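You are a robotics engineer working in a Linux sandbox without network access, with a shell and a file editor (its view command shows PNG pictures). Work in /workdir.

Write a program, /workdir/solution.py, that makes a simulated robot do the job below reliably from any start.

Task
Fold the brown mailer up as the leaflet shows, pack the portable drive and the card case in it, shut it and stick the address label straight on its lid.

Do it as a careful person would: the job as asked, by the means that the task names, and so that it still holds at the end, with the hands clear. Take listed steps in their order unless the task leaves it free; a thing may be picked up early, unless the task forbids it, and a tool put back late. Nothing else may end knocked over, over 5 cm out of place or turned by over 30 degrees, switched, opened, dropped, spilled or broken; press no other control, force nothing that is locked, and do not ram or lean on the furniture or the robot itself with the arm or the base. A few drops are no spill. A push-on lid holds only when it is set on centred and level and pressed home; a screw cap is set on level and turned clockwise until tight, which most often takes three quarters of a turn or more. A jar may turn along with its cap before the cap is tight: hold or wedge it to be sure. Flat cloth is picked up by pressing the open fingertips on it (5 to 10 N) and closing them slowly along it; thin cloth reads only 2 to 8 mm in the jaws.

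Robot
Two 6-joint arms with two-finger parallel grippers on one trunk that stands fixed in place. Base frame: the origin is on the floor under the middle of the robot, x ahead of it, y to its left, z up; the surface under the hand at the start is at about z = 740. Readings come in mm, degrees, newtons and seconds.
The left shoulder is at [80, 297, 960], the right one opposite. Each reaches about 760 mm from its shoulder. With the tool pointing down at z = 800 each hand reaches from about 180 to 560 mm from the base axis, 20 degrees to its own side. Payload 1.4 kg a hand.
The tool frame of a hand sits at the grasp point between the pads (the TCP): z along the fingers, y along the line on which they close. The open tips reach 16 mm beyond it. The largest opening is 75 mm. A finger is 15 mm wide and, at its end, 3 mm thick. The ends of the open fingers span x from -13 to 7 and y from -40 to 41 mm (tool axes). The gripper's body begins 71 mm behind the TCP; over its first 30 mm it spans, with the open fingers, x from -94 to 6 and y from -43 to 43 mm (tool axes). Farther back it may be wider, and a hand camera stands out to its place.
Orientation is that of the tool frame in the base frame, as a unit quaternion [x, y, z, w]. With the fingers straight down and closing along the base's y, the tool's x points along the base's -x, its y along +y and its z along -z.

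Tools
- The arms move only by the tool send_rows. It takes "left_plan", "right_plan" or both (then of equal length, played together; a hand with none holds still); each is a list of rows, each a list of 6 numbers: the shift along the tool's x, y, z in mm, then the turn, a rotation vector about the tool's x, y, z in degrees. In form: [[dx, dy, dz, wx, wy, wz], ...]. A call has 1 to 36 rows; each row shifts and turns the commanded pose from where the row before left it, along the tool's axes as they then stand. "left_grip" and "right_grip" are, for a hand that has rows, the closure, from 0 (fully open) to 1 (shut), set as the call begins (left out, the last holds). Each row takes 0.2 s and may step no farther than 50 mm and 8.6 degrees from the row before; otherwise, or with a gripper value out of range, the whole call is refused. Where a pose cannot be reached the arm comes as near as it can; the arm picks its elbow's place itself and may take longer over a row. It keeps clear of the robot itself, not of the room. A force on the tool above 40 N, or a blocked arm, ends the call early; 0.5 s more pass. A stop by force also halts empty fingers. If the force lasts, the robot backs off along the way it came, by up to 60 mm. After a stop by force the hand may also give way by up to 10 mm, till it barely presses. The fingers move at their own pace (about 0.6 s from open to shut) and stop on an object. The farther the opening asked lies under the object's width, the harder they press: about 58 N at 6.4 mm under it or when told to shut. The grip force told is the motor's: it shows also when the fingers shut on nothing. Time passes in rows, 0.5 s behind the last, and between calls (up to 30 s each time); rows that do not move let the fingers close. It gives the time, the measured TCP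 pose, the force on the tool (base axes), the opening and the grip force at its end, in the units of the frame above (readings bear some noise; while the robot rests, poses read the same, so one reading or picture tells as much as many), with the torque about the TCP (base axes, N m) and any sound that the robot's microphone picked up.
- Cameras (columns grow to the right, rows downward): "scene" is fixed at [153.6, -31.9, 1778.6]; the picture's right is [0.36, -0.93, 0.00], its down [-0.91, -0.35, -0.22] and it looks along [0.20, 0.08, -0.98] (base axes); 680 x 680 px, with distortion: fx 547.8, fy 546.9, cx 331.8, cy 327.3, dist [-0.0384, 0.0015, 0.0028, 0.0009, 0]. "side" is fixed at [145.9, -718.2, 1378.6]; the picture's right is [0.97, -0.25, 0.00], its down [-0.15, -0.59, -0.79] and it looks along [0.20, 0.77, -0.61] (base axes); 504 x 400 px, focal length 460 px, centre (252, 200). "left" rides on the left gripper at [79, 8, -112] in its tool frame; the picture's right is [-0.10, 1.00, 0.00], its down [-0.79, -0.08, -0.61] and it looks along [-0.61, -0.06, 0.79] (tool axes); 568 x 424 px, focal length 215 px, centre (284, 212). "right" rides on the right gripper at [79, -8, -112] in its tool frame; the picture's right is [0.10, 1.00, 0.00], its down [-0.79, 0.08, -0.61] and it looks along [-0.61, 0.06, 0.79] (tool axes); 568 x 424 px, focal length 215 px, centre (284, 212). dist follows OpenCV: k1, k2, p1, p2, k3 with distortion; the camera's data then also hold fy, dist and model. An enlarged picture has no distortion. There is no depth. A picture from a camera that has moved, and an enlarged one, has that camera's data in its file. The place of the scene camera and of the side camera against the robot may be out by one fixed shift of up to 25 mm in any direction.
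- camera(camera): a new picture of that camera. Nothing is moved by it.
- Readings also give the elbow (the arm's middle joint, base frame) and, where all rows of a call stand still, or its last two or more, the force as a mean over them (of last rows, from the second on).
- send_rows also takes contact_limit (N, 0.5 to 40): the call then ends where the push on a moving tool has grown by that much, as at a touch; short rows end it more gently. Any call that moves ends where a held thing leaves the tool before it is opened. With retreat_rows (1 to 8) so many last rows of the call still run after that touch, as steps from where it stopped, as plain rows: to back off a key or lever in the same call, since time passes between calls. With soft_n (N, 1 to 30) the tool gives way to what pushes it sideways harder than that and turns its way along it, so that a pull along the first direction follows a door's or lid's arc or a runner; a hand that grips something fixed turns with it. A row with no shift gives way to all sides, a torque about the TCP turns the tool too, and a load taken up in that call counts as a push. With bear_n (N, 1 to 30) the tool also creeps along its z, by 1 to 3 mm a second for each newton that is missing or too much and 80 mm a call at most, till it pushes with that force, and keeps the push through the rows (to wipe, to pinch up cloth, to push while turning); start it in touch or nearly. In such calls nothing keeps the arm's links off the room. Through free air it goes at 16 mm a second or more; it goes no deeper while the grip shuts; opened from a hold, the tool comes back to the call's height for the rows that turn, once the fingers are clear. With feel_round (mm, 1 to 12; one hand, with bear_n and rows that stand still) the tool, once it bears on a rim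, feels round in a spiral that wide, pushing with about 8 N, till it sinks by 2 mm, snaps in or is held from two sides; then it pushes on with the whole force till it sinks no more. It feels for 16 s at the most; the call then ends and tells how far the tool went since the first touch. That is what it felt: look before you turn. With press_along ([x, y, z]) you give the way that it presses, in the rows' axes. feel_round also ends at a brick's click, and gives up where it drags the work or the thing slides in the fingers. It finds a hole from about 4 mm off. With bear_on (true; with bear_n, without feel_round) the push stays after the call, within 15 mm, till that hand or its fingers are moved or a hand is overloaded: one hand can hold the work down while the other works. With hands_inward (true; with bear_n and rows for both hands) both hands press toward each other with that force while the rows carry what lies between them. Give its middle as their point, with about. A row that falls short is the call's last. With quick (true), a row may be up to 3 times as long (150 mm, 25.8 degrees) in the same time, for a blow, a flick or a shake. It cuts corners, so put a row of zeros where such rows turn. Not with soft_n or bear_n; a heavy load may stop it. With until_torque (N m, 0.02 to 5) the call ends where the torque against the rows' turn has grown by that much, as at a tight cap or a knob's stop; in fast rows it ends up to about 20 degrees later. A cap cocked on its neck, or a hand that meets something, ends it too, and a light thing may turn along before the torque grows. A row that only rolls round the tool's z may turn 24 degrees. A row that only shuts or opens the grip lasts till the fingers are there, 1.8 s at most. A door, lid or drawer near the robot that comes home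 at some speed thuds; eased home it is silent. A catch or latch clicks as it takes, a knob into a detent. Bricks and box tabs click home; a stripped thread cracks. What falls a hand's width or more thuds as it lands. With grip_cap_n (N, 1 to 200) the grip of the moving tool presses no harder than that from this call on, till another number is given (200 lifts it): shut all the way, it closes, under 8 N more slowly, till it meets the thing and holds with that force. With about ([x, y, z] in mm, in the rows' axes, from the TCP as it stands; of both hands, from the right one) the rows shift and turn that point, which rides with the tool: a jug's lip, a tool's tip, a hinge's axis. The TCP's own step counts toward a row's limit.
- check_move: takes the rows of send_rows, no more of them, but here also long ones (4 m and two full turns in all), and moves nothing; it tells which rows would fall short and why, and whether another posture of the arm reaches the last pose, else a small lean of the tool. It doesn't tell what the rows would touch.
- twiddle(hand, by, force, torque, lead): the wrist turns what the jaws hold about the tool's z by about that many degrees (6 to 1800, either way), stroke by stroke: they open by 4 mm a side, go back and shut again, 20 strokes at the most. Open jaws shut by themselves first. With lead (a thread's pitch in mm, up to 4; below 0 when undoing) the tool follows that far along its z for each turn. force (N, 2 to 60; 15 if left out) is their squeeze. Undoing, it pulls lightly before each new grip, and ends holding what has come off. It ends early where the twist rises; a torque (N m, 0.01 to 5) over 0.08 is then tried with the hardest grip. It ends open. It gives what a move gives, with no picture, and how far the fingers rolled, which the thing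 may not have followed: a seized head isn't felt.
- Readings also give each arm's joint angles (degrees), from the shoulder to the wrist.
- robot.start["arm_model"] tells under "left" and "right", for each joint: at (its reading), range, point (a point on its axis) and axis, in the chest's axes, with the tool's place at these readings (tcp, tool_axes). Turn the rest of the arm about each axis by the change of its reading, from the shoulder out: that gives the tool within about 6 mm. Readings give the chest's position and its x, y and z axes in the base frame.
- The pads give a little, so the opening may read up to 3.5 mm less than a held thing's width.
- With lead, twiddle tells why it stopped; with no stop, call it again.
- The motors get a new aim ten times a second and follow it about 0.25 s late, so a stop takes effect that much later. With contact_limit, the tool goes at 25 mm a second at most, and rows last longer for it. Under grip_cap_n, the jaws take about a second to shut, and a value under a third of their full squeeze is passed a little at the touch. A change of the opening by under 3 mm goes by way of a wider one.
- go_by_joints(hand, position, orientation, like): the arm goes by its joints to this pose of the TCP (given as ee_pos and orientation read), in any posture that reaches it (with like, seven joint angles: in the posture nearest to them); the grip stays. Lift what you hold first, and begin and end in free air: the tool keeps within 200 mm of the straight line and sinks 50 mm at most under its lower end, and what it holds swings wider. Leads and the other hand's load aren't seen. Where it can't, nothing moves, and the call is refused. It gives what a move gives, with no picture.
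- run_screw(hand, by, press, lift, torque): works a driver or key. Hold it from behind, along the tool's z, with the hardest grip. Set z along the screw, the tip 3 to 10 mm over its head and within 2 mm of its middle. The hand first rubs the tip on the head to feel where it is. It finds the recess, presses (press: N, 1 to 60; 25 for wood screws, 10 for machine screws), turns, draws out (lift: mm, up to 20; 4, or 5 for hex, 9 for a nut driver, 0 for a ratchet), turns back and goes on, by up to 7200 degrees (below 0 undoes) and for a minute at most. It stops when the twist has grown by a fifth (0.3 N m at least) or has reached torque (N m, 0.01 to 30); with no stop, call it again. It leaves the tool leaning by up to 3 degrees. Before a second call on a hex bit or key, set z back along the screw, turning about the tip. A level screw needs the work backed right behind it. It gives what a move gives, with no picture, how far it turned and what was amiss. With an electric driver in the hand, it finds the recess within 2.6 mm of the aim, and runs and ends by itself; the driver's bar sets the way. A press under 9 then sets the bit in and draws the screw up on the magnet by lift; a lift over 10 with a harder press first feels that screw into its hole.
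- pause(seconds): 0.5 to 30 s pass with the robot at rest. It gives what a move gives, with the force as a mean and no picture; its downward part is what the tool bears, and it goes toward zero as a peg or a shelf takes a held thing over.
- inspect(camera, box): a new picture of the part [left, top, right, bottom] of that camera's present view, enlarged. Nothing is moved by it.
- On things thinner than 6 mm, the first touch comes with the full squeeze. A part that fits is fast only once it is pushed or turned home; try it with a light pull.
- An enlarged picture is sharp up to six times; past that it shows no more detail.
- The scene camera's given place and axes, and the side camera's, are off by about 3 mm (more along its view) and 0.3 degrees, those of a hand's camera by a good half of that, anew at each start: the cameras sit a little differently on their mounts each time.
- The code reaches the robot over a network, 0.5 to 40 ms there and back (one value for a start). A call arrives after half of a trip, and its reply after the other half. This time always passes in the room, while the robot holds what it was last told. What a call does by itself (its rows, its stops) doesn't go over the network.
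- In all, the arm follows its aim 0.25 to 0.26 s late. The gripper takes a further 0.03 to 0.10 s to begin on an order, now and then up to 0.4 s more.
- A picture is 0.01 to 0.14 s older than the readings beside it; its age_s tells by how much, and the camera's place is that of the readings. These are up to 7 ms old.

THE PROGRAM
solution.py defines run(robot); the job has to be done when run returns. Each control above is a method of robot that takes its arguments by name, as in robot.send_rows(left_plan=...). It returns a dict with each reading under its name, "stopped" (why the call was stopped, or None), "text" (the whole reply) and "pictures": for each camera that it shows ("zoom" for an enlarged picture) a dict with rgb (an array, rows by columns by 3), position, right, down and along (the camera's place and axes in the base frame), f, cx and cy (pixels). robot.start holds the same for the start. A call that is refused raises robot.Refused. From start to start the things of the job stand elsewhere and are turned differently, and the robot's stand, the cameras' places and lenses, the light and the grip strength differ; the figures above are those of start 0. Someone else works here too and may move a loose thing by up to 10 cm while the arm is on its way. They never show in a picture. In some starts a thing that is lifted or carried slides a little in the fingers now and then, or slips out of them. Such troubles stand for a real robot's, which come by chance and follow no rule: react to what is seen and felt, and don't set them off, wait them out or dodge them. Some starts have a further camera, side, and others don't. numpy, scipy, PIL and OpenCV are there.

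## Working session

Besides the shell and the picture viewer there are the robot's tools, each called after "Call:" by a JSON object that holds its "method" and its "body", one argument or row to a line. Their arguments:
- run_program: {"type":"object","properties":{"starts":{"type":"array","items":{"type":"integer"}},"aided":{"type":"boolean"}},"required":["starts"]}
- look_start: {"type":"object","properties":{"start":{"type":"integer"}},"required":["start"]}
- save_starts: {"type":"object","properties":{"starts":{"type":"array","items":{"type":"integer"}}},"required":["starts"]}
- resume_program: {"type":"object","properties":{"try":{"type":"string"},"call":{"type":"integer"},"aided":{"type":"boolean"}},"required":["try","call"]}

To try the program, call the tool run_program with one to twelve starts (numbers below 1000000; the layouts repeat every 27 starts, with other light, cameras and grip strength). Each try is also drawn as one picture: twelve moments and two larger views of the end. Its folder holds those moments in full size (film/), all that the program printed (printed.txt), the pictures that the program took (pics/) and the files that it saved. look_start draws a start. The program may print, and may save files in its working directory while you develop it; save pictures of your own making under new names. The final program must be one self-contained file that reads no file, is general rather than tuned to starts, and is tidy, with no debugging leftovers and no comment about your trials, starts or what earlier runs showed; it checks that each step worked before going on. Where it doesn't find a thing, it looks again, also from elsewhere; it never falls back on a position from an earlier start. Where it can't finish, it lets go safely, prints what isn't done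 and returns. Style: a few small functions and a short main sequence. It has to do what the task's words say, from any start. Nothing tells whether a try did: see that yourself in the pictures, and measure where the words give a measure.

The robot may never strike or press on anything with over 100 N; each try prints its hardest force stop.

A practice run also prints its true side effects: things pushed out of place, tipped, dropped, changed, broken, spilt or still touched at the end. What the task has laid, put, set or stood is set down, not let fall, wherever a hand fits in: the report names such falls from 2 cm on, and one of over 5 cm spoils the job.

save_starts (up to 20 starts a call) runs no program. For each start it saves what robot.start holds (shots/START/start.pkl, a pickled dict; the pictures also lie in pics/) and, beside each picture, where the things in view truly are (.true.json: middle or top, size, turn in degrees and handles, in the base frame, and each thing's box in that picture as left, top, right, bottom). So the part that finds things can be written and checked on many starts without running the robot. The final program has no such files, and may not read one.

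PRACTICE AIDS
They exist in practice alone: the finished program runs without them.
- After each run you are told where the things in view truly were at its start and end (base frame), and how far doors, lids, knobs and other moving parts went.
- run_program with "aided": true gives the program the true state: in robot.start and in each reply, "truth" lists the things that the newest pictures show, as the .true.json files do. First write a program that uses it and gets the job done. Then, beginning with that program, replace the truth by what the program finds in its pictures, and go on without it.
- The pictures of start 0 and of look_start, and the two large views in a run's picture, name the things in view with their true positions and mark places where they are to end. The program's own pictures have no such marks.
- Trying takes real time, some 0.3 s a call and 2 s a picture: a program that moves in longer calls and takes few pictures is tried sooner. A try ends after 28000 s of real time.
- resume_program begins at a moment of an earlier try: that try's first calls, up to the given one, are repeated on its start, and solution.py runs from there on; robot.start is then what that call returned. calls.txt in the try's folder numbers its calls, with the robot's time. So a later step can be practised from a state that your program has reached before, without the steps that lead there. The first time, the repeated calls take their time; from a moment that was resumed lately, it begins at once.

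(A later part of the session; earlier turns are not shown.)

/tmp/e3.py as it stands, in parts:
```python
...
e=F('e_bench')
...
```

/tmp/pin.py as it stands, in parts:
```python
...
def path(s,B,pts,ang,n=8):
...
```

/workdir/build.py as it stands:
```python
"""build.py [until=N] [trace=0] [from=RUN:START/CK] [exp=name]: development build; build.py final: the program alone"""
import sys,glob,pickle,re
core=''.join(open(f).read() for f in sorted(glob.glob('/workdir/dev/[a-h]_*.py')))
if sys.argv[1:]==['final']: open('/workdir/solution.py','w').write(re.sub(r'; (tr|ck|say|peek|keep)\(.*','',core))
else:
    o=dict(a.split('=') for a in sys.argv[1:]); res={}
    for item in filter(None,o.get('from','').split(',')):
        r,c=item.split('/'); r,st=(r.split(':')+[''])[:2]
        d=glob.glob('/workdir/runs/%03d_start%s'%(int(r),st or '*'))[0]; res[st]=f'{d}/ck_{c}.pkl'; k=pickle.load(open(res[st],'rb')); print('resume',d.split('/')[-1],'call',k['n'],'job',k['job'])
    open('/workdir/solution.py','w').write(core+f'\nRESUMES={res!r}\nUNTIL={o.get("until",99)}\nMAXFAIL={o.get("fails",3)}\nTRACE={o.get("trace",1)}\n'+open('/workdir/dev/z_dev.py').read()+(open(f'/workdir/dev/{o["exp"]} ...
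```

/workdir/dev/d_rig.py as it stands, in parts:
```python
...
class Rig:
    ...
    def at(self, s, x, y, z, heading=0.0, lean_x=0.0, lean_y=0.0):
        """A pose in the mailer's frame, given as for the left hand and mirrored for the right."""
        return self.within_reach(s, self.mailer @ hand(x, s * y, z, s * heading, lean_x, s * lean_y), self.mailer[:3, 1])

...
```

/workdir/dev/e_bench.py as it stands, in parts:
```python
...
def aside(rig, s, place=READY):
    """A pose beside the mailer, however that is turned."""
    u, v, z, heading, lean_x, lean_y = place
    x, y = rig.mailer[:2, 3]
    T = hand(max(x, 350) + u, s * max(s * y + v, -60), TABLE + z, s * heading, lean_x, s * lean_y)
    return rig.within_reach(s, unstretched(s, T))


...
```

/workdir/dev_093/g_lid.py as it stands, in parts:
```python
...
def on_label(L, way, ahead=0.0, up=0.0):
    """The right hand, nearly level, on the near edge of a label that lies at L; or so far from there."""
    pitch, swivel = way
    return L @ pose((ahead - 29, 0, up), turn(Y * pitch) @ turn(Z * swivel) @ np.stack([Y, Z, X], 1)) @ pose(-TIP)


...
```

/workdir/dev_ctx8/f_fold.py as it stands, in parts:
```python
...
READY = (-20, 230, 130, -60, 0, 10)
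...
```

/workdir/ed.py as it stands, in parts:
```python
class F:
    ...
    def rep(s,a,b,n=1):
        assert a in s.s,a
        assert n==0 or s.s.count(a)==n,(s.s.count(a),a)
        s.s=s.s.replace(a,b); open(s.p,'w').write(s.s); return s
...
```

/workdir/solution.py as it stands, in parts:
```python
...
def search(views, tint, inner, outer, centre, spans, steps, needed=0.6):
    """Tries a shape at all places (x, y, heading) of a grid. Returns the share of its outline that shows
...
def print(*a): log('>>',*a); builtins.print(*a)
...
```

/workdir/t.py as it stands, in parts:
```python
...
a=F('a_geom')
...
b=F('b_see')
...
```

```bash
cd /workdir && cat > /tmp/e.py <<'E'
from ed import F
F('g_lid').rep("[on_label(L, way, -50, 70), rig.at(-1, *READY)]","[on_label(L, way, -50, 70), aside(rig, -1)]")
E
python3 -c "import sys; sys.path.insert(0,'.'); exec(open('/tmp/e.py').read())"; python3 build.py trace=0 fails=12 && ./mk.sh 200 | grep -v "^start"; grep -c "^start" /tmp/m1.txt /tmp/m2.txt; V=L python3 dev/mock.py 24 7 | tr ';' '\n' | grep -i "leaflet\|start" | cut -c1-200; sed -n 110,314p dev/f_fold.py
```

```text
    put_in/carry: slabl 6; 
    blank1@0.1: leaflet 2; blank1@0.2: leaflet 4; blank1@0.3: leaflet 5; blank1@0.4: leaflet 7; 
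    blank1@0.5: leaflet 7; blank1@0.6: leaflet 6; blank1@0.7: leaflet 6; blank1@0.8: leaflet 7; 
    put_in/carry: slabl 6; 
    blank1@0.1: leaflet 0; blank1@0.2: leaflet 2; blank1@0.3: leaflet 3; blank1@0.4: leaflet 5; 
    blank1@0.1: feeder 4; 
/tmp/m1.txt:14
/tmp/m2.txt:13
start 24: 1041 s, 559 calls, 168 pics ['c 560,262 c23', 'd 580,192 c20'] [[273, -100, 0], [380, -25, 0]]
 tuck_lid/back_stop: leafletr 12
 tuck_lid/let_up: leafletr 12
 shut/tuck_lid: leafletr 12
start 7: 1065 s, 588 calls, 174 pics ['c 560,342 c25', 'd 570,272 c22'] [[274, -38, 0], [381, -25, 0], [381, 49, 0], [381, -25, 0]]
    blank1@0.5: leaflet 7
 blank1@0.6: leaflet 6
 blank1@0.7: leaflet 6
 blank1@0.8: leaflet 7
 tuck_lid/back_stop: leafletr 12
 tuck_lid/let_up: leafletr 12
 shut/tuck_lid: leafletr 12
def tip_front(rig):
    """Starts the front wall's crease: the wall is pinned, and the rest of the blank is tipped up by the wing."""
    fold(rig, ("wing", 1), 14, lift_wing, {("wing", 1): 30}, {("wing", 1): 15})
    bring(rig, "flat")
    hold_down(rig, -1, -83, 20, -90, -8, 15)
    pinch_wing(rig)
    swing_wing(rig, ((10, 0, 36, 20), (22, 0, 34, 14), (35, 0, 32, 7), (48, 0, 31, -1), (60, 0, 30, -9)), [1] * 5); tr(rig, -1, 'tipped')
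    dwell(rig, 6)
    carry_wing(rig, ((45, 0, 32, 4), (28, 0, 35, 16)))
    let_up(rig, -1, 80)
    carry_wing(rig, ((14, 0, 36, 16), (0, 3, 38, 16)))
    leave_wing(rig)


def lift_back(rig):
    """Starts the back wall's crease, with the floor pinned."""
    if rig.angles["back"] < 20:
        fold(rig, ("wing", 1), 14, lift_wing, {("wing", 1): 30}, {("wing", 1): 15})
    hold_down(rig, -1, -20, 45, -90, -16, 20)
    backs = np.linspace(pinch_wing(rig), 98, 7)[[1, 2, 3, 4, 5, 6, 6]]
    swing_wing(rig, [wing_stage(back) for back in backs], backs / 30); tr(rig, -1, 'up')
    dwell(rig, 10)
    carry_wing(rig, [wing_stage(back, 14) for back in (85, 65, 54)])
    leave_wing(rig)
    let_up(rig, -1)


def set_back(rig):
    """Takes the back wall over as far as it goes and holds it there."""
    bring(rig, "walls")
    hold_down(rig, -1, 0, 208, -90, 0, 21, grip=0)
    backs = np.linspace(pinch_wing(rig), 148, 8)[[1, 2, 3, 4, 5, 6, 7, 7]]
    swing_wing(rig, [wing_stage(back, 18) for back in backs], (backs - rig.angles["back"]) / 22); tr(rig, -1, 'over')
    dwell(rig, 30)
    carry_wing(rig, [wing_stage(back) for back in (135, 120, 105, 92)])
    leave_wing(rig)
    let_up(rig, -1)


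def set_front(rig):
    """Pushes the front wall over as far as it goes and holds it there."""
    def finger(angle, force):
        lean = np.clip(angle - 100, -25, -12)
        face = max(lean + 98, angle)
        outward = vec(-sind(angle), 0, -cosd(angle))
        tip = vec(-DEPTH - 62 * cosd(angle), y, 62 * sind(angle) + HALF) + 13 * vec(cosd(face), 0, -sind(face))
        return rig.pushing(1, rig.at(1, *(tip + 3.5 * outward), -90, lean, 33), -force * outward - 2 * Z * (force > 4))

    y, pin = (35, (28, 50, -110, 5, 33)) if rig.angles["back"] < 65 else (-20, (27, 86, -100, -12, 38))
    bring(rig, "walls")
    hold_down(rig, -1, *pin)
    go(rig, 1, (-110, 120, 130, -80, -15, 25), (-140, y, 90, -90, -20, 33), (-135, y, 13, -90, -25, 33), grip=1)
    way = ((25, 0), (45, 4), (60, 5), (75, 5), (90, 5), (110, 6), (130, 7), (148, 10))
    rig.move({1: [finger(*stage) for stage in way],
              -1: [rig.bearing(-1, PRESS, (-0.6 * force * sind(angle), 0)) for angle, force in way]}, step=8); tr(rig, -1, 'over')
    dwell(rig, 30)
    rig.move({1: [finger(*stage) for stage in ((130, 4), (110, 2), (85, 0))], -1: [rig.bearing(-1, PRESS)]}, step=12)
    go(rig, 1, (-90, y, 55, -90, -20, 33), (-90, y + 60, 130, -90, -15, 25))
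    let_up(rig, -1)


def raise_walls(rig):
    fold(rig, "front", 17, tip_front, {"front": 27, ("wing", 1): 35, "back": 0})
    fold(rig, "back", 38, lift_back, {"back": 50, "lid": 2, ("wing", 1): 15})
    for least in (82, 78):
        fold(rig, "front", least, set_front, {"front": 86, ("front ear", 1): -5, ("front ear", -1): -5})
        fold(rig, "back", least - 2, set_back, {"back": 84, "lid": 2, ("wing", 1): 3})


def pin_floor(rig, s):
    hold_down(rig, s, -5, 48, 0, -30, 5)


def turn_ear(rig, s, name, most=135):
    """Pushes an ear in beyond square and holds it there. The fingertip keeps low, or the wall would lean in and dig the ear
    into the side flap; in the end it sinks, which keeps the wall up."""
    way = 1 if name == "back ear" else -1

    def finger(angle, height=13):
        T = folded({**rig.angles, (name, s): angle})[name, s]
        late = np.clip((angle - 90) / 45, 0, 1)
        lean = vec(48, -42, 33) + late * vec(7, -5, -11) if way > 0 else vec(-90, -12, 46) + late * vec(0, 6, 0)
        tip = apply(T, (way * (DEPTH + height), s * (EAR + 46), -3)) * (1, s, 1)
        return rig.pushing(s, rig.at(s, *tip, *lean), T[:3, 2] * (1, s, 1) * 1.5 * (angle > 10))

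    bring(rig, "walls" if s > 0 else "right side")
    pin_floor(rig, -s)
    outward = pose(rig.mailer[:3, 1] * 45 * s)
    start = min(rig.angles[name, s] - 22, 50)
    T = finger(start, 15)
    rig.move({s: [raised(outward @ T, 105), raised(outward @ T, 25), T]}, grip=1)
    stages = np.linspace(start, most, 8)[1:]
    rig.move({s: [finger(angle, np.interp(angle, (0, 55, 70, most), (15, 21, 21, 13))) for angle in stages]}, step=8); tr(rig, -s, 'over')
    dwell(rig, 25)
    rig.move({s: [finger(110), finger(85), finger(60), raised(outward @ finger(60), 100)]}, step=15)
    let_up(rig, -s)


def turn_ears(rig, sides=(1, -1)):
    for s, wall in product(sides, ("back", "front")):
        ear = wall + " ear"
        fold(rig, (ear, s), 77, partial(turn_ear, name=ear), {(ear, s): 82, wall: rig.angles[wall]})


SWEEP = ((208, 22, -15, 50), (200, 45, -18, 50), (184, 72, -25, 45), (153, 98, -35, 38), (116, 111, -44, 30))
ROLL = ((88, 58, 28, 7), (90, 50, 20, 6), (92, 41, 10, 4), (95, 32, 0, 2))


def curl_side(rig, s):
    bring(rig, "walls" if s > 0 else "right side")
    pin_floor(rig, -s)
    scoop(rig, s, 0, 165, 228.3, 45, (13, 10))
    let_up(rig, -s)


def flatten_side(rig, s):
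    """Takes some of the curl out of a side flap by holding it down."""
    bring(rig, "walls" if s > 0 else "right side")
    pin_floor(rig, -s)
    bends = np.linspace(rig.angles["inner", s] + 20, 10, 5)
    go(rig, s, (0, 180, 110, 0, -20, 5), grip=1)
    go(rig, s, *[(0, 168 + 48 * cosd(bend), 48 * sind(bend) + 3, 0, -20, 5) for bend in bends], step=10)
    rig.rests[s] = rig.touch(s, rig.at(s, 0, 216, 3, 0, -20, 5)), TIP
    rig.move({s: [rig.bearing(s, 10)]}, step=12)
    dwell(rig, 25)
    let_up(rig, s)
    let_up(rig, -s)
    see(rig, {("inner", s): 17}, crease=("inner", s))


def sweep_side(rig, s):
    """The shut fingers slide under the curled end of a side flap and swing it upright."""
    go(rig, s, (10, 245, 70, 0, -15, 50), (10, 245, 25, 0, -15, 50), grip=1, grip_cap_n=200)
    level = apply(rig.touch(s, rig.at(s, 10, 245, 4, 0, -15, 50)), TIP)[2] - TABLE
    go(rig, s, (10, 245, level + 3, 0, -15, 50), (10, 213, level + 3, 0, -15, 50), step=8)
    for i, (y, z, back, out) in enumerate(SWEEP):
        go(rig, s, (10 + 5 * i, y, z, 0, back, out), step=12)


def roll_side(rig, s):
    """One finger rolls the flap over and down into the box while the other backs the outer wall.
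    It presses near the creases, so that both of them bend. A flap that is half rolled is met lower down."""
    def jaws(y, z, lean, force):
        return rig.pushing(s, rig.at(s, 30, y, z, 0, -46, lean), -force * Z)

    if rig.angles["outer", s] + rig.angles["top", s] < 55:
        sweep_side(rig, s); tr(rig, s, 'swept')
        way = ((104, 96, 30, 0), (84, 79, 30, 1))
    else:
        rig.move({s: [jaws(215, 110, 45, 0), jaws(190, 68, 50, 0)]}, grip=1 - 54 / 75)
        way = ((130, 72, 45, 0), (102, 74, 35, 1))
    rig.move({s: [jaws(*stage) for stage in (*way, (87, 68, 30, 4))]}, step=7, grip=1 - 54 / 75)
    rig.grip(s, 1 - 28 / 75); tr(rig, s, 'narrowed')
    let_up(rig, -s)
    go(rig, -s, READY)
    for stage in ROLL:
        rig.move({s: [jaws(*stage)]}, step=4); say(rig, s, str(stage))
        above = apply(rig.where(s), TIP)[2] - TABLE - stage[1]
        need(rig.load(s) < 20 and above < 17, "an inner wall jams on the ears")
        need(above > -12 or stage != ROLL[0], "a side flap has slipped off the finger")


def latch_side(rig, s):
    """The bar between the jaws presses the double wall down; the jaws, loose and gently shut by turns,
    guide its tabs into the floor."""
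    clicks = rig.clicks
    rig.rests[s] = rig.at(s, 30, 95, 20, 0, -48, -3), BAR
    rig.grip(s, 1 - 13 / 75)
    for again in range(2 * TRIES):
        rig.move({s: [raised(rig.rests[s][0], 5)]}, step=4)
        if again:
            rig.grip(s, 1, force=7)
        for force in range(12, 45, 5):
            rig.move({s: [rig.bearing(s, force)]}, step=4)
            if rig.load(s) > 25 or rig.clicks > clicks:
                break
        dwell(rig, 3); tr(rig, -s, 'held %d' % force)
        rig.grip(s, 1 - 13 / 75)
        dwell(rig, 6)
        if rig.clicks > clicks:
            break
    rig.move({s: [rig.bearing(s, 0)]}, step=10)
    rig.grip(s, 0.6)
    let_up(rig, s)
    need(rig.clicks > clicks, "an inner wall's tabs do not click home")


def close_side(rig, s):
    if rig.angles["outer", s] < 15:
        turn_ears(rig, [s])
        fold(rig, ("inner", s), 10, curl_side, {("inner", s): 15})
        for _ in range(2):
            if rig.angles["inner", s] > 20:
                flatten_side(rig, s)
    bring(rig, "walls" if s > 0 else "right side", slack=25)
    pin_floor(rig, -s)
    roll_side(rig, s)
    latch_side(rig, s)


def close_sides(rig):
    for s in (-1, 1):
        closed = {("outer", s): 90, ("top", s): 81, ("inner", s): 99, ("front ear", s): 90, ("back ear", s): 90}
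        sprung = {("outer", s): 47, ("top", s): 32, ("inner", s): 34}
        fold(rig, ("outer", s), 82, close_side, closed, sprung)
```

```bash
cd /workdir && python3 build.py final && cp solution.py final_095.py && rm -rf dev_095 && cp -r dev dev_095 && python3 - <<'E'
import ast,re
src=open('solution.py').read(); t=ast.parse(src)
names=[n.name for n in ast.walk(t) if isinstance(n,(ast.FunctionDef,ast.ClassDef))]
for n in t.body:
    if isinstance(n,ast.Assign): names+=[x.id for tg in n.targets for x in ast.walk(tg) if isinstance(x,ast.Name)]
    if isinstance(n,(ast.Import,ast.ImportFrom)): names+=[a.asname or a.name for a in n.names]
print('unused',[n for n in names if len(re.findall(r'\b'+n+r'\b',src))<2])
print('long',[(i+1,len(l)) for i,l in enumerate(src.split('\n')) if len(l)>130])
print([l for l in src.split('\n') if re.search(r'\b(say|tr|peek|keep|ck|open)\(|truth|trial|start \d',l)])
E
sed -n 1,40p solution.py
```

```text
unused ['SIDE', 'LID']
long []
['            trials = [{**angles, crease: angle} for angle in range(-25, 116, 5)]', '            fits.append(refined(max(trials, key=lambda trial: rough_evidence(views, placed(x), folded(trial))), x[:n], (5, 3, 2)))']
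"""Folds a roll-end mailer, packs it, shuts it and labels it. Units: mm, degrees, newtons."""
import re
from contextlib import suppress
from functools import partial
from itertools import accumulate, product

import cv2
import numpy as np
from scipy.linalg import block_diag
from scipy.spatial.transform import Rotation

# ---------------------------------------------------------------- frames

X, Y, Z = np.eye(3)
TABLE = 740.0
SIDE = {"left": 1, "right": -1}
HAND = {1: "left", -1: "right"}
DOWN = np.diag([-1.0, 1.0, -1.0])


def vec(*values):
    return np.array(values, float)


def first(items):
    return items[0]


def unit(v):
    return v / np.maximum(np.linalg.norm(v, axis=-1, keepdims=True), 1e-9)


def sind(a):
    return np.sin(np.radians(a))


def cosd(a):
    return np.cos(np.radians(a))
```

Call:
{"method": "run_program", "body": {
  "starts": [243,245,248,252,253,254,255,258,261,262,264,268]
}}

```text
start 243: the program ran to its end; ended at 1635 s after 1061 calls; force stops 0; side effects: none; picture: runs/095_start243/film.png
truly, at the start (base frame, mm): brown mailer middle [272.0, 53.0, 741.0], turned -111.0 degrees; portable drive middle [406.0, 312.0, 749.0], turned -96.0 degrees; brown mailer inside top [276.0, 51.0, 743.0], turned -111.0 degrees; card case middle [206.0, 290.0, 748.0], turned -143.0 degrees; address label middle [452.0, -295.0, 815.0], turned -113.0 degrees; brown mailer right back ear middle [314.0, -94.0, 741.0], turned to 0.0 degrees (shut 90.0, open 0.0); brown mailer right lid wing middle [406.0, -117.0, 741.0], turned to 0.0 degrees (shut 90.0, open 0.0); brown mailer right outer wall middle [226.0, -69.0, 741.0], turned to 0.0 degrees (shut 90.0, open 0.0); brown mailer right wall top middle [213.0, -101.0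, 741.0], turned to 0.0 degrees (shut 90.0, open 0.0); brown mailer back wall middle [359.0, 19.0, 741.0], turned to -0.0 degrees (shut 90.0, open 0.0); brown mailer right inner wall middle [201.0, -133.0, 741.0], turned to 0.0 degrees (shut 90.0, open 0.0); brown mailer lid middle [445.0, -13.0, 741.0], turned to -0.0 degrees (shut 90.0, open 0.0); brown mailer left outer wall middle [319.0, 174.0, 741.0], turned to 0.0 degrees (shut 90.0, open 0.0); brown mailer left front ear middle [230.0, 200.0, 741.0], turned to -0.0 degrees (shut 90.0, open 0.0); brown mailer left wall top middle [331.0, 207.0, 741.0], turned to 0.0 degrees (shut 90.0, open 0.0); brown mailer right front ear middle [143.0, -29.0, 741.0], turned to -0.0 degrees (shut 90.0, open 0.0)
truly, at the end (base frame, mm): brown mailer middle [492.0, -27.0, 741.0], turned -78.0 degrees; brown mailer inside top [496.0, -26.0, 743.0], turned -78.0 degrees; card case middle [486.0, 8.0, 751.0], turned -169.0 degrees; address label middle [500.0, -49.0, 804.0], turned -80.0 degrees; label feeder middle [487.0, -310.0, 777.0], turned -113.0 degrees; brown mailer right wall top middle [511.0, -120.0, 805.0], turned to 78.9 degrees (shut 90.0, open 0.0); brown mailer left wall top middle [473.0, 66.0, 805.0], turned to 81.8 degrees (shut 90.0, open 0.0); brown mailer right front ear middle [475.0, -128.0, 774.0], turned to 89.5 degrees (shut 90.0, open 0.0); brown mailer right outer wall middle [512.0, -123.0, 773.0], turned to 89.7 degrees (shut 90.0, open 0.0); brown mailer left outer wall middle [472.0, 70.0, 773.0], turned to 89.6 degrees (shut 90.0, open 0.0); brown mailer right inner wall middle [510.0, -117.0, 775.0], turned to 100.3 degrees (shut 90.0, open 0.0); brown mailer left back ear middle [506.0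, 73.0, 771.0], turned to 89.6 degrees (shut 90.0, open 0.0); brown mailer left inner wall middle [474.0, 63.0, 774.0], turned to 97.4 degrees (shut 90.0, open 0.0); brown mailer right lid wing middle [509.0, -108.0, 779.0], turned to 99.7 degrees (shut 90.0, open 0.0); brown mailer left lid wing middle [476.0, 54.0, 779.0], turned to 101.4 degrees (shut 90.0, open 0.0); brown mailer left front ear middle [436.0, 59.0, 774.0], turned to 89.5 degrees (shut 90.0, open 0.0)
truly, parts that move: brown mailer right back ear turns from 90 (shut) to 0 (open) degrees: 0 at the start, -14.9 to 137.3 on the way, 89.6 at the end; brown mailer right lid wing turns from 90 (shut) to 0 (open) degrees: 0 at the start, 0 to 169.4 on the way, 99.7 at the end; brown mailer right outer wall turns from 90 (shut) to 0 (open) degrees: 0 at the start, -3.1 to 92.1 on the way, 89.7 at the end; brown mailer right wall top turns from 90 (shut) to 0 (open) degrees: 0 at the start, -2.2 to 81.5 on the way, 78.9 at the end; brown mailer back wall turns from 90 (shut) to 0 (open) degrees: -0 at the start, -0.3 to 102.8 on the way, 91.2 at the end; brown mailer right inner wall turns from 90 (shut) to 0 (open) degrees: 0 at the start, 0 to 120.7 on the way, 100.3 at the end; brown mailer lid turns from 90 (shut) to 0 (open) degrees: -0 at the start, -24.9 to 91.1 on the way, 91 at the end; brown mailer left outer wall turns from 90 (shut) to 0 (open) degrees: 0 at the start, -0.1 to 90.4 on the way, 89.6 at the end

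start 245: the program ran to its end; ended at 1661 s after 1126 calls; force stops 0; side effects: none; picture: runs/095_start245/film.png
truly, at the start (base frame, mm): brown mailer middle [403.0, 4.0, 741.0], turned -114.0 degrees; portable drive middle [400.0, 346.0, 749.0], turned -39.0 degrees; brown mailer inside top [407.0, 2.0, 743.0], turned -114.0 degrees; card case middle [639.0, 327.0, 748.0], turned -47.0 degrees; address label middle [447.0, -313.0, 815.0], turned -59.0 degrees; brown mailer left front ear middle [368.0, 153.0, 741.0], turned to -0.0 degrees (shut 90.0, open 0.0); brown mailer right front ear middle [270.0, -71.0, 741.0], turned to -0.0 degrees (shut 90.0, open 0.0); brown mailer right outer wall middle [351.0, -115.0, 741.0], turned to 0.0 degrees (shut 90.0, open 0.0); brown mailer right wall top middle [337.0, -147.0, 741.0], turned to 0.0 degrees (shut 90.0, open 0.0); brown mailer left wall top middle [469.0, 155.0, 741.0], turned to 0.0 degrees (shut 90.0, open 0.0); brown mailer right inner wall middle [323.0, -178.0, 741.0], turned to 0.0 degrees (shut 90.0, open 0.0); brown mailer left inner wall middle [483.0, 186.0, 741.0], turned to 0.0 degrees (shut 90.0, open 0.0); brown mailer left outer wall middle [455.0, 123.0, 741.0], turned to 0.0 degrees (shut 90.0, open 0.0); brown mailer front wall middle [318.0, 41.0, 741.0], turned to 0.0 degrees (shut 90.0, open 0.0); brown mailer right back ear middle [438.0, -145.0, 741.0], turned to 0.0 degrees (shut 90.0, open 0.0); brown mailer left back ear middle [536.0, 79.0, 741.0], turned to 0.0 degrees (shut 90.0, open 0.0)
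truly, at the end (base frame, mm): brown mailer middle [491.0, -21.0, 741.0], turned -79.0 degrees; portable drive middle [507.0, -46.0, 752.0], turned 12.0 degrees; brown mailer inside top [495.0, -20.0, 743.0], turned -79.0 degrees; card case middle [491.0, 11.0, 751.0], turned 8.0 degrees; address label middle [499.0, -41.0, 804.0], turned -79.0 degrees; label feeder middle [479.0, -293.0, 777.0], turned -59.0 degrees; brown mailer left wall top middle [472.0, 73.0, 805.0], turned to 87.6 degrees (shut 90.0, open 0.0); brown mailer right wall top middle [510.0, -114.0, 805.0], turned to 84.6 degrees (shut 90.0, open 0.0); brown mailer right front ear middle [473.0, -121.0, 774.0], turned to 89.5 degrees (shut 90.0, open 0.0); brown mailer left outer wall middle [472.0, 76.0, 773.0], turned to 89.6 degrees (shut 90.0, open 0.0); brown mailer right outer wall middle [510.0, -117.0, 773.0], turned to 89.6 degrees (shut 90.0, open 0.0); brown mailer left back ear middle [505.0, 79.0, 771.0], turned to 89.6 degrees (shut 90.0, open 0.0); brown mailer left inner wall middle [473.0, 69.0, 774.0], turned to 91.8 degrees (shut 90.0, open 0.0); brown mailer right inner wall middle [509.0, -110.0, 774.0], turned to 94.7 degrees (shut 90.0, open 0.0); brown mailer right lid wing middle [508.0, -102.0, 779.0], turned to 100.2 degrees (shut 90.0, open 0.0); brown mailer left lid wing middle [475.0, 60.0, 779.0], turned to 100.8 degrees (shut 90.0, open 0.0)
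truly, parts that move: brown mailer left front ear turns from 90 (shut) to 0 (open) degrees: -0 at the start, -14.1 to 138.1 on the way, 89.5 at the end; brown mailer right front ear turns from 90 (shut) to 0 (open) degrees: -0 at the start, -14.1 to 135.8 on the way, 89.5 at the end; brown mailer right outer wall turns from 90 (shut) to 0 (open) degrees: 0 at the start, -1.6 to 90.7 on the way, 89.6 at the end; brown mailer right wall top turns from 90 (shut) to 0 (open) degrees: 0 at the start, -5 to 86.9 on the way, 84.6 at the end; brown mailer left wall top turns from 90 (shut) to 0 (open) degrees: 0 at the start, -1.7 to 90 on the way, 87.6 at the end; brown mailer right inner wall turns from 90 (shut) to 0 (open) degrees: 0 at the start, 0 to 126.9 on the way, 94.7 at the end; brown mailer left inner wall turns from 90 (shut) to 0 (open) degrees: 0 at the start, 0 to 136.6 on the way, 91.8 at the end; brown mailer left outer wall turns from 90 (shut) to 0 (open) degrees: 0 at the start, -0.1 to 90.4 on the way, 89.6 at the end

start 248: the program ran to its end; ended at 1580 s after 1029 calls; force stops 0; side effects: none; picture: runs/095_start248/film.png
truly, at the start (base frame, mm): brown mailer middle [281.0, -129.0, 741.0], turned -89.0 degrees; portable drive middle [320.0, 276.0, 749.0], turned -84.0 degrees; brown mailer inside top [285.0, -129.0, 743.0], turned -89.0 degrees; card case middle [411.0, 79.0, 748.0], turned 82.0 degrees; address label middle [379.0, -441.0, 815.0], turned -84.0 degrees; brown mailer left inner wall middle [278.0, 70.0, 741.0], turned to 0.0 degrees (shut 90.0, open 0.0); brown mailer left wall top middle [279.0, 36.0, 741.0], turned to 0.0 degrees (shut 90.0, open 0.0); brown mailer left outer wall middle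 [279.0, 1.0, 741.0], turned to 0.0 degrees (shut 90.0, open 0.0); brown mailer left front ear middle [187.0, -8.0, 741.0], turned to -0.0 degrees (shut 90.0, open 0.0); brown mailer left back ear middle [371.0, -5.0, 741.0], turned to 0.0 degrees (shut 90.0, open 0.0); brown mailer right back ear middle [374.0, -250.0, 741.0], turned to 0.0 degrees (shut 90.0, open 0.0); brown mailer right outer wall middle [283.0, -259.0, 741.0], turned to 0.0 degrees (shut 90.0, open 0.0); brown mailer right wall top middle [283.0, -294.0, 741.0], turned to 0.0 degrees (shut 90.0, open 0.0); brown mailer right inner wall middle [284.0, -328.0, 741.0], turned to 0.0 degrees (shut 90.0, open 0.0); brown mailer back wall middle [374.0, -128.0, 741.0], turned to -0.0 degrees (shut 90.0, open 0.0); brown mailer right lid wing middle [468.0, -237.0, 741.0], turned to 0.0 degrees (shut 90.0, open 0.0)
truly, at the end (base frame, mm): brown mailer middle [493.0, -24.0, 741.0], turned -79.0 degrees; portable drive middle [506.0, -43.0, 752.0], turned 11.0 degrees; brown mailer inside top [497.0, -23.0, 743.0], turned -79.0 degrees; card case middle [489.0, 11.0, 751.0], turned -168.0 degrees; address label middle [499.0, -44.0, 804.0], turned -82.0 degrees; brown mailer right wall top middle [512.0, -117.0, 805.0], turned to 80.3 degrees (shut 90.0, open 0.0); brown mailer left wall top middle [474.0, 70.0, 805.0], turned to 80.0 degrees (shut 90.0, open 0.0); brown mailer right front ear middle [476.0, -124.0, 774.0], turned to 89.5 degrees (shut 90.0, open 0.0); brown mailer right outer wall middle [513.0, -120.0, 773.0], turned to 89.6 degrees (shut 90.0, open 0.0); brown mailer left outer wall middle [474.0, 73.0, 773.0], turned to 89.6 degrees (shut 90.0, open 0.0); brown mailer right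 inner wall middle [511.0, -113.0, 775.0], turned to 98.9 degrees (shut 90.0, open 0.0); brown mailer left back ear middle [507.0, 76.0, 771.0], turned to 89.6 degrees (shut 90.0, open 0.0); brown mailer left inner wall middle [475.0, 66.0, 775.0], turned to 99.3 degrees (shut 90.0, open 0.0); brown mailer right lid wing middle [510.0, -104.0, 779.0], turned to 101.7 degrees (shut 90.0, open 0.0); brown mailer left lid wing middle [477.0, 57.0, 779.0], turned to 100.6 degrees (shut 90.0, open 0.0); brown mailer left front ear middle [438.0, 62.0, 774.0], turned to 89.5 degrees (shut 90.0, open 0.0)
truly, parts that move: brown mailer left inner wall turns from 90 (shut) to 0 (open) degrees: 0 at the start, -0.1 to 111.3 on the way, 99.3 at the end; brown mailer left wall top turns from 90 (shut) to 0 (open) degrees: 0 at the start, -0.4 to 89.8 on the way, 80 at the end; brown mailer left outer wall turns from 90 (shut) to 0 (open) degrees: 0 at the start, -0.1 to 90.4 on the way, 89.6 at the end; brown mailer left front ear turns from 90 (shut) to 0 (open) degrees: -0 at the start, -15.3 to 134.8 on the way, 89.5 at the end; brown mailer left back ear turns from 90 (shut) to 0 (open) degrees: 0 at the start, -20.5 to 133.2 on the way, 89.6 at the end; brown mailer right back ear turns from 90 (shut) to 0 (open) degrees: 0 at the start, -23.9 to 135 on the way, 89.6 at the end; brown mailer right outer wall turns from 90 (shut) to 0 (open) degrees: 0 at the start, -3.3 to 91.6 on the way, 89.6 at the end; brown mailer right wall top turns from 90 (shut) to 0 (open) degrees: 0 at the start, -0.7 to 82.4 on the way, 80.3 at the end
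Backing off, as stopped in row 17 (left hand): the held thing left the tool; the commanded pose is now the measured one.

start 252: the program ran to its end; ended at 1567 s after 1014 calls; force stops 0; side effects: none; picture: runs/095_start252/film.png
truly, at the start (base frame, mm): brown mailer middle [392.0, 158.0, 741.0], turned -116.0 degrees; portable drive middle [354.0, 428.0, 749.0], turned -162.0 degrees; brown mailer inside top [396.0, 157.0, 743.0], turned -116.0 degrees; card case middle [674.0, 297.0, 748.0], turned -25.0 degrees; address label middle [420.0, -326.0, 815.0], turned -66.0 degrees; brown mailer right inner wall middle [306.0, -21.0, 741.0], turned to 0.0 degrees (shut 90.0, open 0.0); brown mailer right wall top middle [321.0, 10.0, 741.0], turned to 0.0 degrees (shut 90.0, open 0.0); brown mailer right outer wall middle [336.0, 41.0, 741.0], turned to 0.0 degrees (shut 90.0, open 0.0); brown mailer front wall middle [309.0, 199.0, 741.0], turned to 0.0 degrees (shut 90.0, open 0.0); brown mailer left front ear middle [363.0, 308.0, 741.0], turned to -0.0 degrees (shut 90.0, open 0.0); brown mailer right front ear middle [257.0, 88.0, 741.0], turned to -0.0 degrees (shut 90.0, open 0.0); brown mailer right back ear middle [422.0, 8.0, 741.0], turned to 0.0 degrees (shut 90.0, open 0.0); brown mailer left outer wall middle [449.0, 275.0, 741.0], turned to 0.0 degrees (shut 90.0, open 0.0); brown mailer left wall top middle [464.0, 307.0, 741.0], turned to 0.0 degrees (shut 90.0, open 0.0); brown mailer left inner wall middle [479.0, 338.0, 741.0], turned to 0.0 degrees (shut 90.0, open 0.0); brown mailer right lid wing middle [512.0, -22.0, 741.0], turned to 0.0 degrees (shut 90.0, open 0.0)
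truly, at the end (base frame, mm): brown mailer middle [494.0, -32.0, 741.0], turned -78.0 degrees; portable drive middle [507.0, -56.0, 752.0], turned -168.0 degrees; brown mailer inside top [498.0, -31.0, 743.0], turned -78.0 degrees; card case middle [489.0, 4.0, 751.0], turned 8.0 degrees; address label middle [499.0, -51.0, 804.0], turned -79.0 degrees; label feeder middle [455.0, -310.0, 777.0], turned -66.0 degrees; brown mailer right wall top middle [513.0, -125.0, 805.0], turned to 86.3 degrees (shut 90.0, open 0.0); brown mailer right front ear middle [477.0, -133.0, 774.0], turned to 89.5 degrees (shut 90.0, open 0.0); brown mailer left wall top middle [475.0, 61.0, 805.0], turned to 87.9 degrees (shut 90.0, open 0.0); brown mailer right outer wall middle [514.0, -128.0, 773.0], turned to 89.6 degrees (shut 90.0, open 0.0); brown mailer right inner wall middle [513.0, -121.0, 774.0], turned to 93.1 degrees (shut 90.0, open 0.0); brown mailer right lid wing middle [511.0, -112.0, 779.0], turned to 101.7 degrees (shut 90.0, open 0.0); brown mailer left outer wall middle [474.0, 65.0, 773.0], turned to 89.6 degrees (shut 90.0, open 0.0); brown mailer left back ear middle [507.0, 68.0, 771.0], turned to 89.6 degrees (shut 90.0, open 0.0); brown mailer left inner wall middle [475.0, 58.0, 774.0], turned to 91.5 degrees (shut 90.0, open 0.0); brown mailer right back ear middle [546.0, -118.0, 771.0], turned to 89.6 degrees (shut 90.0, open 0.0)
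truly, parts that move: brown mailer right inner wall turns from 90 (shut) to 0 (open) degrees: 0 at the start, 0 to 125.6 on the way, 93.1 at the end; brown mailer right wall top turns from 90 (shut) to 0 (open) degrees: 0 at the start, -4.9 to 89.3 on the way, 86.3 at the end; brown mailer right outer wall turns from 90 (shut) to 0 (open) degrees: 0 at the start, -0.5 to 91.1 on the way, 89.6 at the end; brown mailer front wall turns from 90 (shut) to 0 (open) degrees: 0 at the start, 0 to 141.8 on the way, 84.3 at the end; brown mailer left front ear turns from 90 (shut) to 0 (open) degrees: -0 at the start, -14.4 to 138.5 on the way, 89.5 at the end; brown mailer right front ear turns from 90 (shut) to 0 (open) degrees: -0 at the start, -14.4 to 137.9 on the way, 89.5 at the end; brown mailer right back ear turns from 90 (shut) to 0 (open) degrees: 0 at the start, -14.2 to 137.5 on the way, 89.6 at the end; brown mailer left outer wall turns from 90 (shut) to 0 (open) degrees: 0 at the start, -0.1 to 90.4 on the way, 89.6 at the end

start 253: the program ran to its end; ended at 1523 s after 971 calls; force stops 0; side effects: none; picture: runs/095_start253/film.png
truly, at the start (base frame, mm): brown mailer middle [397.0, -44.0, 741.0], turned -90.0 degrees; portable drive middle [362.0, 283.0, 749.0], turned -15.0 degrees; brown mailer inside top [401.0, -44.0, 743.0], turned -90.0 degrees; card case middle [584.0, 210.0, 748.0], turned 147.0 degrees; address label middle [527.0, -394.0, 815.0], turned -88.0 degrees; brown mailer left front ear middle [306.0, 79.0, 741.0], turned to -0.0 degrees (shut 90.0, open 0.0); brown mailer left wall top middle [397.0, 121.0, 741.0], turned to 0.0 degrees (shut 90.0, open 0.0); brown mailer left inner wall middle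 [398.0, 155.0, 741.0], turned to 0.0 degrees (shut 90.0, open 0.0); brown mailer left outer wall middle [397.0, 86.0, 741.0], turned to 0.0 degrees (shut 90.0, open 0.0); brown mailer right front ear middle [304.0, -166.0, 741.0], turned to -0.0 degrees (shut 90.0, open 0.0); brown mailer front wall middle [304.0, -44.0, 741.0], turned to 0.0 degrees (shut 90.0, open 0.0); brown mailer left back ear middle [489.0, 78.0, 741.0], turned to 0.0 degrees (shut 90.0, open 0.0); brown mailer right outer wall middle [396.0, -174.0, 741.0], turned to 0.0 degrees (shut 90.0, open 0.0); brown mailer right wall top middle [396.0, -209.0, 741.0], turned to 0.0 degrees (shut 90.0, open 0.0); brown mailer right inner wall middle [395.0, -243.0, 741.0], turned to 0.0 degrees (shut 90.0, open 0.0); brown mailer back wall middle [490.0, -45.0, 741.0], turned to -0.0 degrees (shut 90.0, open 0.0)
truly, at the end (base frame, mm): brown mailer middle [496.0, -23.0, 741.0], turned -79.0 degrees; portable drive middle [507.0, -49.0, 752.0], turned 13.0 degrees; brown mailer inside top [500.0, -23.0, 743.0], turned -79.0 degrees; card case middle [497.0, 11.0, 751.0], turned -169.0 degrees; address label middle [499.0, -44.0, 805.0], turned -80.0 degrees; brown mailer right wall top middle [515.0, -117.0, 805.0], turned to 86.3 degrees (shut 90.0, open 0.0); brown mailer left wall top middle [478.0, 70.0, 805.0], turned to 82.5 degrees (shut 90.0, open 0.0); brown mailer right front ear middle [479.0, -124.0, 774.0], turned to 89.5 degrees (shut 90.0, open 0.0); brown mailer right outer wall middle [516.0, -120.0, 773.0], turned to 89.6 degrees (shut 90.0, open 0.0); brown mailer left outer wall middle [477.0, 73.0, 773.0], turned to 89.6 degrees (shut 90.0, open 0.0); brown mailer left back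 ear middle [511.0, 76.0, 771.0], turned to 89.6 degrees (shut 90.0, open 0.0); brown mailer right inner wall middle [514.0, -113.0, 774.0], turned to 93.0 degrees (shut 90.0, open 0.0); brown mailer left inner wall middle [479.0, 66.0, 774.0], turned to 96.7 degrees (shut 90.0, open 0.0); brown mailer right lid wing middle [513.0, -104.0, 779.0], turned to 101.7 degrees (shut 90.0, open 0.0); brown mailer left lid wing middle [481.0, 58.0, 779.0], turned to 100.4 degrees (shut 90.0, open 0.0); label feeder middle [565.0, -393.0, 777.0], turned -89.0 degrees
truly, parts that move: brown mailer left front ear turns from 90 (shut) to 0 (open) degrees: -0 at the start, -25.3 to 136.6 on the way, 89.5 at the end; brown mailer left wall top turns from 90 (shut) to 0 (open) degrees: 0 at the start, -3.7 to 90.5 on the way, 82.5 at the end; brown mailer left inner wall turns from 90 (shut) to 0 (open) degrees: 0 at the start, -0.1 to 112.1 on the way, 96.7 at the end; brown mailer left outer wall turns from 90 (shut) to 0 (open) degrees: 0 at the start, -0.1 to 90.4 on the way, 89.6 at the end; brown mailer right front ear turns from 90 (shut) to 0 (open) degrees: -0 at the start, -25.3 to 136.1 on the way, 89.5 at the end; brown mailer front wall turns from 90 (shut) to 0 (open) degrees: 0 at the start, 0 to 145.4 on the way, 84.7 at the end; brown mailer left back ear turns from 90 (shut) to 0 (open) degrees: 0 at the start, -16.9 to 137 on the way, 89.6 at the end; brown mailer right outer wall turns from 90 (shut) to 0 (open) degrees: 0 at the start, -3.2 to 91.1 on the way, 89.6 at the end

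start 254: the program ran to its end; ended at 1541 s after 995 calls; force stops 0; side effects: none; picture: runs/095_start254/film.png
truly, at the start (base frame, mm): brown mailer middle [416.0, -71.0, 741.0], turned -68.0 degrees; portable drive middle [424.0, 233.0, 749.0], turned 61.0 degrees; brown mailer inside top [420.0, -69.0, 743.0], turned -68.0 degrees; card case middle [323.0, 293.0, 748.0], turned 60.0 degrees; address label middle [595.0, -437.0, 815.0], turned -61.0 degrees; brown mailer right front ear middle [376.0, -218.0, 741.0], turned to -0.0 degrees (shut 90.0, open 0.0); brown mailer front wall middle [330.0, -105.0, 741.0], turned to 0.0 degrees (shut 90.0, open 0.0); brown mailer right outer wall middle [464.0, -192.0, 741.0], turned to 0.0 degrees (shut 90.0, open 0.0); brown mailer right wall top middle [477.0, -224.0, 741.0], turned to 0.0 degrees (shut 90.0, open 0.0); brown mailer left front ear middle [286.0, 9.0, 741.0], turned to -0.0 degrees (shut 90.0, open 0.0); brown mailer left inner wall middle [343.0, 114.0, 741.0], turned to 0.0 degrees (shut 90.0, open 0.0); brown mailer right inner wall middle [490.0, -256.0, 741.0], turned to 0.0 degrees (shut 90.0, open 0.0); brown mailer left wall top middle [355.0, 82.0, 741.0], turned to 0.0 degrees (shut 90.0, open 0.0); brown mailer left outer wall middle [368.0, 50.0, 741.0], turned to 0.0 degrees (shut 90.0, open 0.0); brown mailer right back ear middle [547.0, -151.0, 741.0], turned to 0.0 degrees (shut 90.0, open 0.0); brown mailer back wall middle [503.0, -36.0, 741.0], turned to -0.0 degrees (shut 90.0, open 0.0)
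truly, at the end (base frame, mm): brown mailer middle [493.0, -27.0, 741.0], turned -79.0 degrees; portable drive middle [506.0, -50.0, 752.0], turned 12.0 degrees; address label middle [503.0, -48.0, 805.0], turned -80.0 degrees; brown mailer left wall top middle [474.0, 67.0, 805.0], turned to 84.8 degrees (shut 90.0, open 0.0); brown mailer right wall top middle [511.0, -120.0, 805.0], turned to 85.7 degrees (shut 90.0, open 0.0); brown mailer right front ear middle [474.0, -127.0, 774.0], turned to 89.5 degrees (shut 90.0, open 0.0); brown mailer left outer wall middle [474.0, 70.0, 773.0], turned to 89.6 degrees (shut 90.0, open 0.0); brown mailer right outer wall middle [511.0, -123.0, 773.0], turned to 89.6 degrees (shut 90.0, open 0.0); brown mailer left back ear middle [507.0, 73.0, 771.0], turned to 89.6 degrees (shut 90.0, open 0.0); brown mailer right inner wall middle [510.0, -116.0, 774.0], turned to 93.6 degrees (shut 90.0, open 0.0); brown mailer left inner wall middle [475.0, 63.0, 774.0], turned to 94.5 degrees (shut 90.0, open 0.0); brown mailer right lid wing middle [509.0, -108.0, 779.0], turned to 100.3 degrees (shut 90.0, open 0.0); brown mailer left lid wing middle [477.0, 54.0, 779.0], turned to 102.0 degrees (shut 90.0, open 0.0); brown mailer left front ear middle [438.0, 60.0, 774.0], turned to 89.5 degrees (shut 90.0, open 0.0); brown mailer right back ear middle [544.0, -114.0, 771.0], turned to 89.6 degrees (shut 90.0, open 0.0); label feeder middle [628.0, -418.0, 777.0], turned -61.0 degrees
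truly, parts that move: brown mailer right front ear turns from 90 (shut) to 0 (open) degrees: -0 at the start, -19.3 to 138.8 on the way, 89.5 at the end; brown mailer front wall turns from 90 (shut) to 0 (open) degrees: 0 at the start, 0 to 143.3 on the way, 84.2 at the end; brown mailer right outer wall turns from 90 (shut) to 0 (open) degrees: 0 at the start, -3.1 to 90.7 on the way, 89.6 at the end; brown mailer right wall top turns from 90 (shut) to 0 (open) degrees: 0 at the start, -0.3 to 88.5 on the way, 85.7 at the end; brown mailer left front ear turns from 90 (shut) to 0 (open) degrees: -0 at the start, -19.3 to 135.5 on the way, 89.5 at the end; brown mailer left inner wall turns from 90 (shut) to 0 (open) degrees: 0 at the start, -0.1 to 110.9 on the way, 94.5 at the end; brown mailer right inner wall turns from 90 (shut) to 0 (open) degrees: 0 at the start, 0 to 126.4 on the way, 93.6 at the end; brown mailer left wall top turns from 90 (shut) to 0 (open) degrees: 0 at the start, -5.2 to 90.7 on the way, 84.8 at the end

start 255: the program ran to its end; ended at 1583 s after 1015 calls; force stops 0; side effects: none; picture: runs/095_start255/film.png
truly, at the start (base frame, mm): brown mailer middle [381.0, -165.0, 741.0], turned -65.0 degrees; portable drive middle [399.0, 198.0, 749.0], turned -52.0 degrees; brown mailer inside top [384.0, -163.0, 743.0], turned -65.0 degrees; card case middle [540.0, 107.0, 748.0], turned -118.0 degrees; address label middle [569.0, -391.0, 815.0], turned -92.0 degrees; brown mailer front wall middle [297.0, -204.0, 741.0], turned to 0.0 degrees (shut 90.0, open 0.0); brown mailer left inner wall middle [296.0, 15.0, 741.0], turned to 0.0 degrees (shut 90.0, open 0.0); brown mailer left wall top middle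 [311.0, -16.0, 741.0], turned to 0.0 degrees (shut 90.0, open 0.0); brown mailer right front ear middle [350.0, -315.0, 741.0], turned to -0.0 degrees (shut 90.0, open 0.0); brown mailer left outer wall middle [325.0, -47.0, 741.0], turned to 0.0 degrees (shut 90.0, open 0.0); brown mailer right outer wall middle [436.0, -282.0, 741.0], turned to 0.0 degrees (shut 90.0, open 0.0); brown mailer left front ear middle [246.0, -93.0, 741.0], turned to -0.0 degrees (shut 90.0, open 0.0); brown mailer right wall top middle [451.0, -314.0, 741.0], turned to 0.0 degrees (shut 90.0, open 0.0); brown mailer left back ear middle [412.0, -15.0, 741.0], turned to 0.0 degrees (shut 90.0, open 0.0); brown mailer back wall middle [465.0, -125.0, 741.0], turned to -0.0 degrees (shut 90.0, open 0.0); brown mailer right inner wall middle [465.0, -345.0, 741.0], turned to 0.0 degrees (shut 90.0, open 0.0)
truly, at the end (base frame, mm): brown mailer middle [492.0, -29.0, 741.0], turned -79.0 degrees; portable drive middle [509.0, -50.0, 752.0], turned 11.0 degrees; card case middle [489.0, 6.0, 751.0], turned 11.0 degrees; address label middle [497.0, -48.0, 804.0], turned -78.0 degrees; brown mailer left wall top middle [474.0, 65.0, 805.0], turned to 83.9 degrees (shut 90.0, open 0.0); brown mailer right wall top middle [510.0, -122.0, 805.0], turned to 82.6 degrees (shut 90.0, open 0.0); brown mailer right front ear middle [474.0, -129.0, 774.0], turned to 89.5 degrees (shut 90.0, open 0.0); brown mailer left outer wall middle [474.0, 68.0, 773.0], turned to 89.6 degrees (shut 90.0, open 0.0); brown mailer left back ear middle [507.0, 71.0, 771.0], turned to 89.6 degrees (shut 90.0, open 0.0); brown mailer right outer wall middle [511.0, -125.0, 773.0], turned to 89.6 degrees (shut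 90.0, open 0.0); brown mailer left inner wall middle [475.0, 61.0, 774.0], turned to 95.4 degrees (shut 90.0, open 0.0); brown mailer right inner wall middle [510.0, -118.0, 774.0], turned to 96.7 degrees (shut 90.0, open 0.0); brown mailer left lid wing middle [477.0, 53.0, 779.0], turned to 100.8 degrees (shut 90.0, open 0.0); brown mailer left front ear middle [438.0, 58.0, 774.0], turned to 89.5 degrees (shut 90.0, open 0.0); brown mailer right lid wing middle [508.0, -110.0, 779.0], turned to 101.0 degrees (shut 90.0, open 0.0); brown mailer right back ear middle [543.0, -116.0, 771.0], turned to 89.6 degrees (shut 90.0, open 0.0)
truly, parts that move: brown mailer front wall turns from 90 (shut) to 0 (open) degrees: 0 at the start, 0 to 142.1 on the way, 84 at the end; brown mailer left inner wall turns from 90 (shut) to 0 (open) degrees: 0 at the start, -0.1 to 134.9 on the way, 95.4 at the end; brown mailer left wall top turns from 90 (shut) to 0 (open) degrees: 0 at the start, -3.5 to 85.9 on the way, 83.9 at the end; brown mailer right front ear turns from 90 (shut) to 0 (open) degrees: -0 at the start, -15.6 to 135.9 on the way, 89.5 at the end; brown mailer left outer wall turns from 90 (shut) to 0 (open) degrees: 0 at the start, -0.1 to 90.4 on the way, 89.6 at the end; brown mailer right outer wall turns from 90 (shut) to 0 (open) degrees: 0 at the start, -0.2 to 92.5 on the way, 89.6 at the end; brown mailer left front ear turns from 90 (shut) to 0 (open) degrees: -0 at the start, -15.6 to 139.4 on the way, 89.5 at the end; brown mailer right wall top turns from 90 (shut) to 0 (open) degrees: 0 at the start, -0.3 to 85 on the way, 82.6 at the end

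start 258: the program ran to its end; ended at 1615 s after 1030 calls; force stops 0; side effects: none; picture: runs/095_start258/film.png
truly, at the start (base frame, mm): brown mailer middle [368.0, -25.0, 741.0], turned -89.0 degrees; portable drive middle [479.0, 281.0, 749.0], turned 64.0 degrees; brown mailer inside top [372.0, -25.0, 743.0], turned -89.0 degrees; card case middle [354.0, 359.0, 748.0], turned 172.0 degrees; address label middle [379.0, -401.0, 815.0], turned -73.0 degrees; brown mailer right front ear middle [278.0, -148.0, 741.0], turned to -0.0 degrees (shut 90.0, open 0.0); brown mailer right outer wall middle [369.0, -155.0, 741.0], turned to 0.0 degrees (shut 90.0, open 0.0); brown mailer right wall top middle [370.0, -190.0, 741.0], turned to 0.0 degrees (shut 90.0, open 0.0); brown mailer front wall middle [275.0, -26.0, 741.0], turned to 0.0 degrees (shut 90.0, open 0.0); brown mailer right inner wall middle [370.0, -224.0, 741.0], turned to 0.0 degrees (shut 90.0, open 0.0); brown mailer left front ear middle [274.0, 96.0, 741.0], turned to -0.0 degrees (shut 90.0, open 0.0); brown mailer left wall top middle [366.0, 140.0, 741.0], turned to 0.0 degrees (shut 90.0, open 0.0); brown mailer left outer wall middle [366.0, 105.0, 741.0], turned to 0.0 degrees (shut 90.0, open 0.0); brown mailer left inner wall middle [365.0, 174.0, 741.0], turned to 0.0 degrees (shut 90.0, open 0.0); brown mailer right back ear middle [461.0, -146.0, 741.0], turned to 0.0 degrees (shut 90.0, open 0.0); brown mailer back wall middle [461.0, -23.0, 741.0], turned to -0.0 degrees (shut 90.0, open 0.0)
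truly, at the end (base frame, mm): brown mailer middle [492.0, -26.0, 741.0], turned -78.0 degrees; portable drive middle [505.0, -48.0, 752.0], turned 13.0 degrees; brown mailer inside top [496.0, -25.0, 743.0], turned -78.0 degrees; card case middle [489.0, 9.0, 751.0], turned -168.0 degrees; address label middle [496.0, -43.0, 804.0], turned -79.0 degrees; brown mailer right wall top middle [512.0, -119.0, 805.0], turned to 81.1 degrees (shut 90.0, open 0.0); brown mailer right front ear middle [476.0, -127.0, 774.0], turned to 89.5 degrees (shut 90.0, open 0.0); label feeder middle [415.0, -390.0, 777.0], turned -73.0 degrees; brown mailer left wall top middle [472.0, 67.0, 805.0], turned to 78.3 degrees (shut 90.0, open 0.0); brown mailer right outer wall middle [513.0, -122.0, 773.0], turned to 89.6 degrees (shut 90.0, open 0.0); brown mailer right inner wall middle [511.0, -115.0, 775.0], turned to 98.1 degrees (shut 90.0, open 0.0); brown mailer left outer wall middle [472.0, 70.0, 773.0], turned to 89.7 degrees (shut 90.0, open 0.0); brown mailer right lid wing middle [510.0, -107.0, 779.0], turned to 100.3 degrees (shut 90.0, open 0.0); brown mailer left back ear middle [505.0, 74.0, 771.0], turned to 89.6 degrees (shut 90.0, open 0.0); brown mailer left inner wall middle [473.0, 64.0, 775.0], turned to 100.9 degrees (shut 90.0, open 0.0); brown mailer left lid wing middle [475.0, 55.0, 779.0], turned to 101.6 degrees (shut 90.0, open 0.0)
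truly, parts that move: brown mailer right front ear turns from 90 (shut) to 0 (open) degrees: -0 at the start, -13.3 to 137.2 on the way, 89.5 at the end; brown mailer right outer wall turns from 90 (shut) to 0 (open) degrees: 0 at the start, -4.1 to 91.4 on the way, 89.6 at the end; brown mailer right wall top turns from 90 (shut) to 0 (open) degrees: 0 at the start, -5 to 84 on the way, 81.1 at the end; brown mailer front wall turns from 90 (shut) to 0 (open) degrees: 0 at the start, 0 to 141.2 on the way, 84.2 at the end; brown mailer right inner wall turns from 90 (shut) to 0 (open) degrees: 0 at the start, 0 to 125.6 on the way, 98.1 at the end; brown mailer left front ear turns from 90 (shut) to 0 (open) degrees: -0 at the start, -13.3 to 134.8 on the way, 89.5 at the end; brown mailer left wall top turns from 90 (shut) to 0 (open) degrees: 0 at the start, -3.4 to 89.8 on the way, 78.3 at the end; brown mailer left outer wall turns from 90 (shut) to 0 (open) degrees: 0 at the start, -0.1 to 90.4 on the way, 89.7 at the end

start 261: the program ran to its end; ended at 1632 s after 1060 calls; force stops 0; side effects: none; picture: runs/095_start261/film.png
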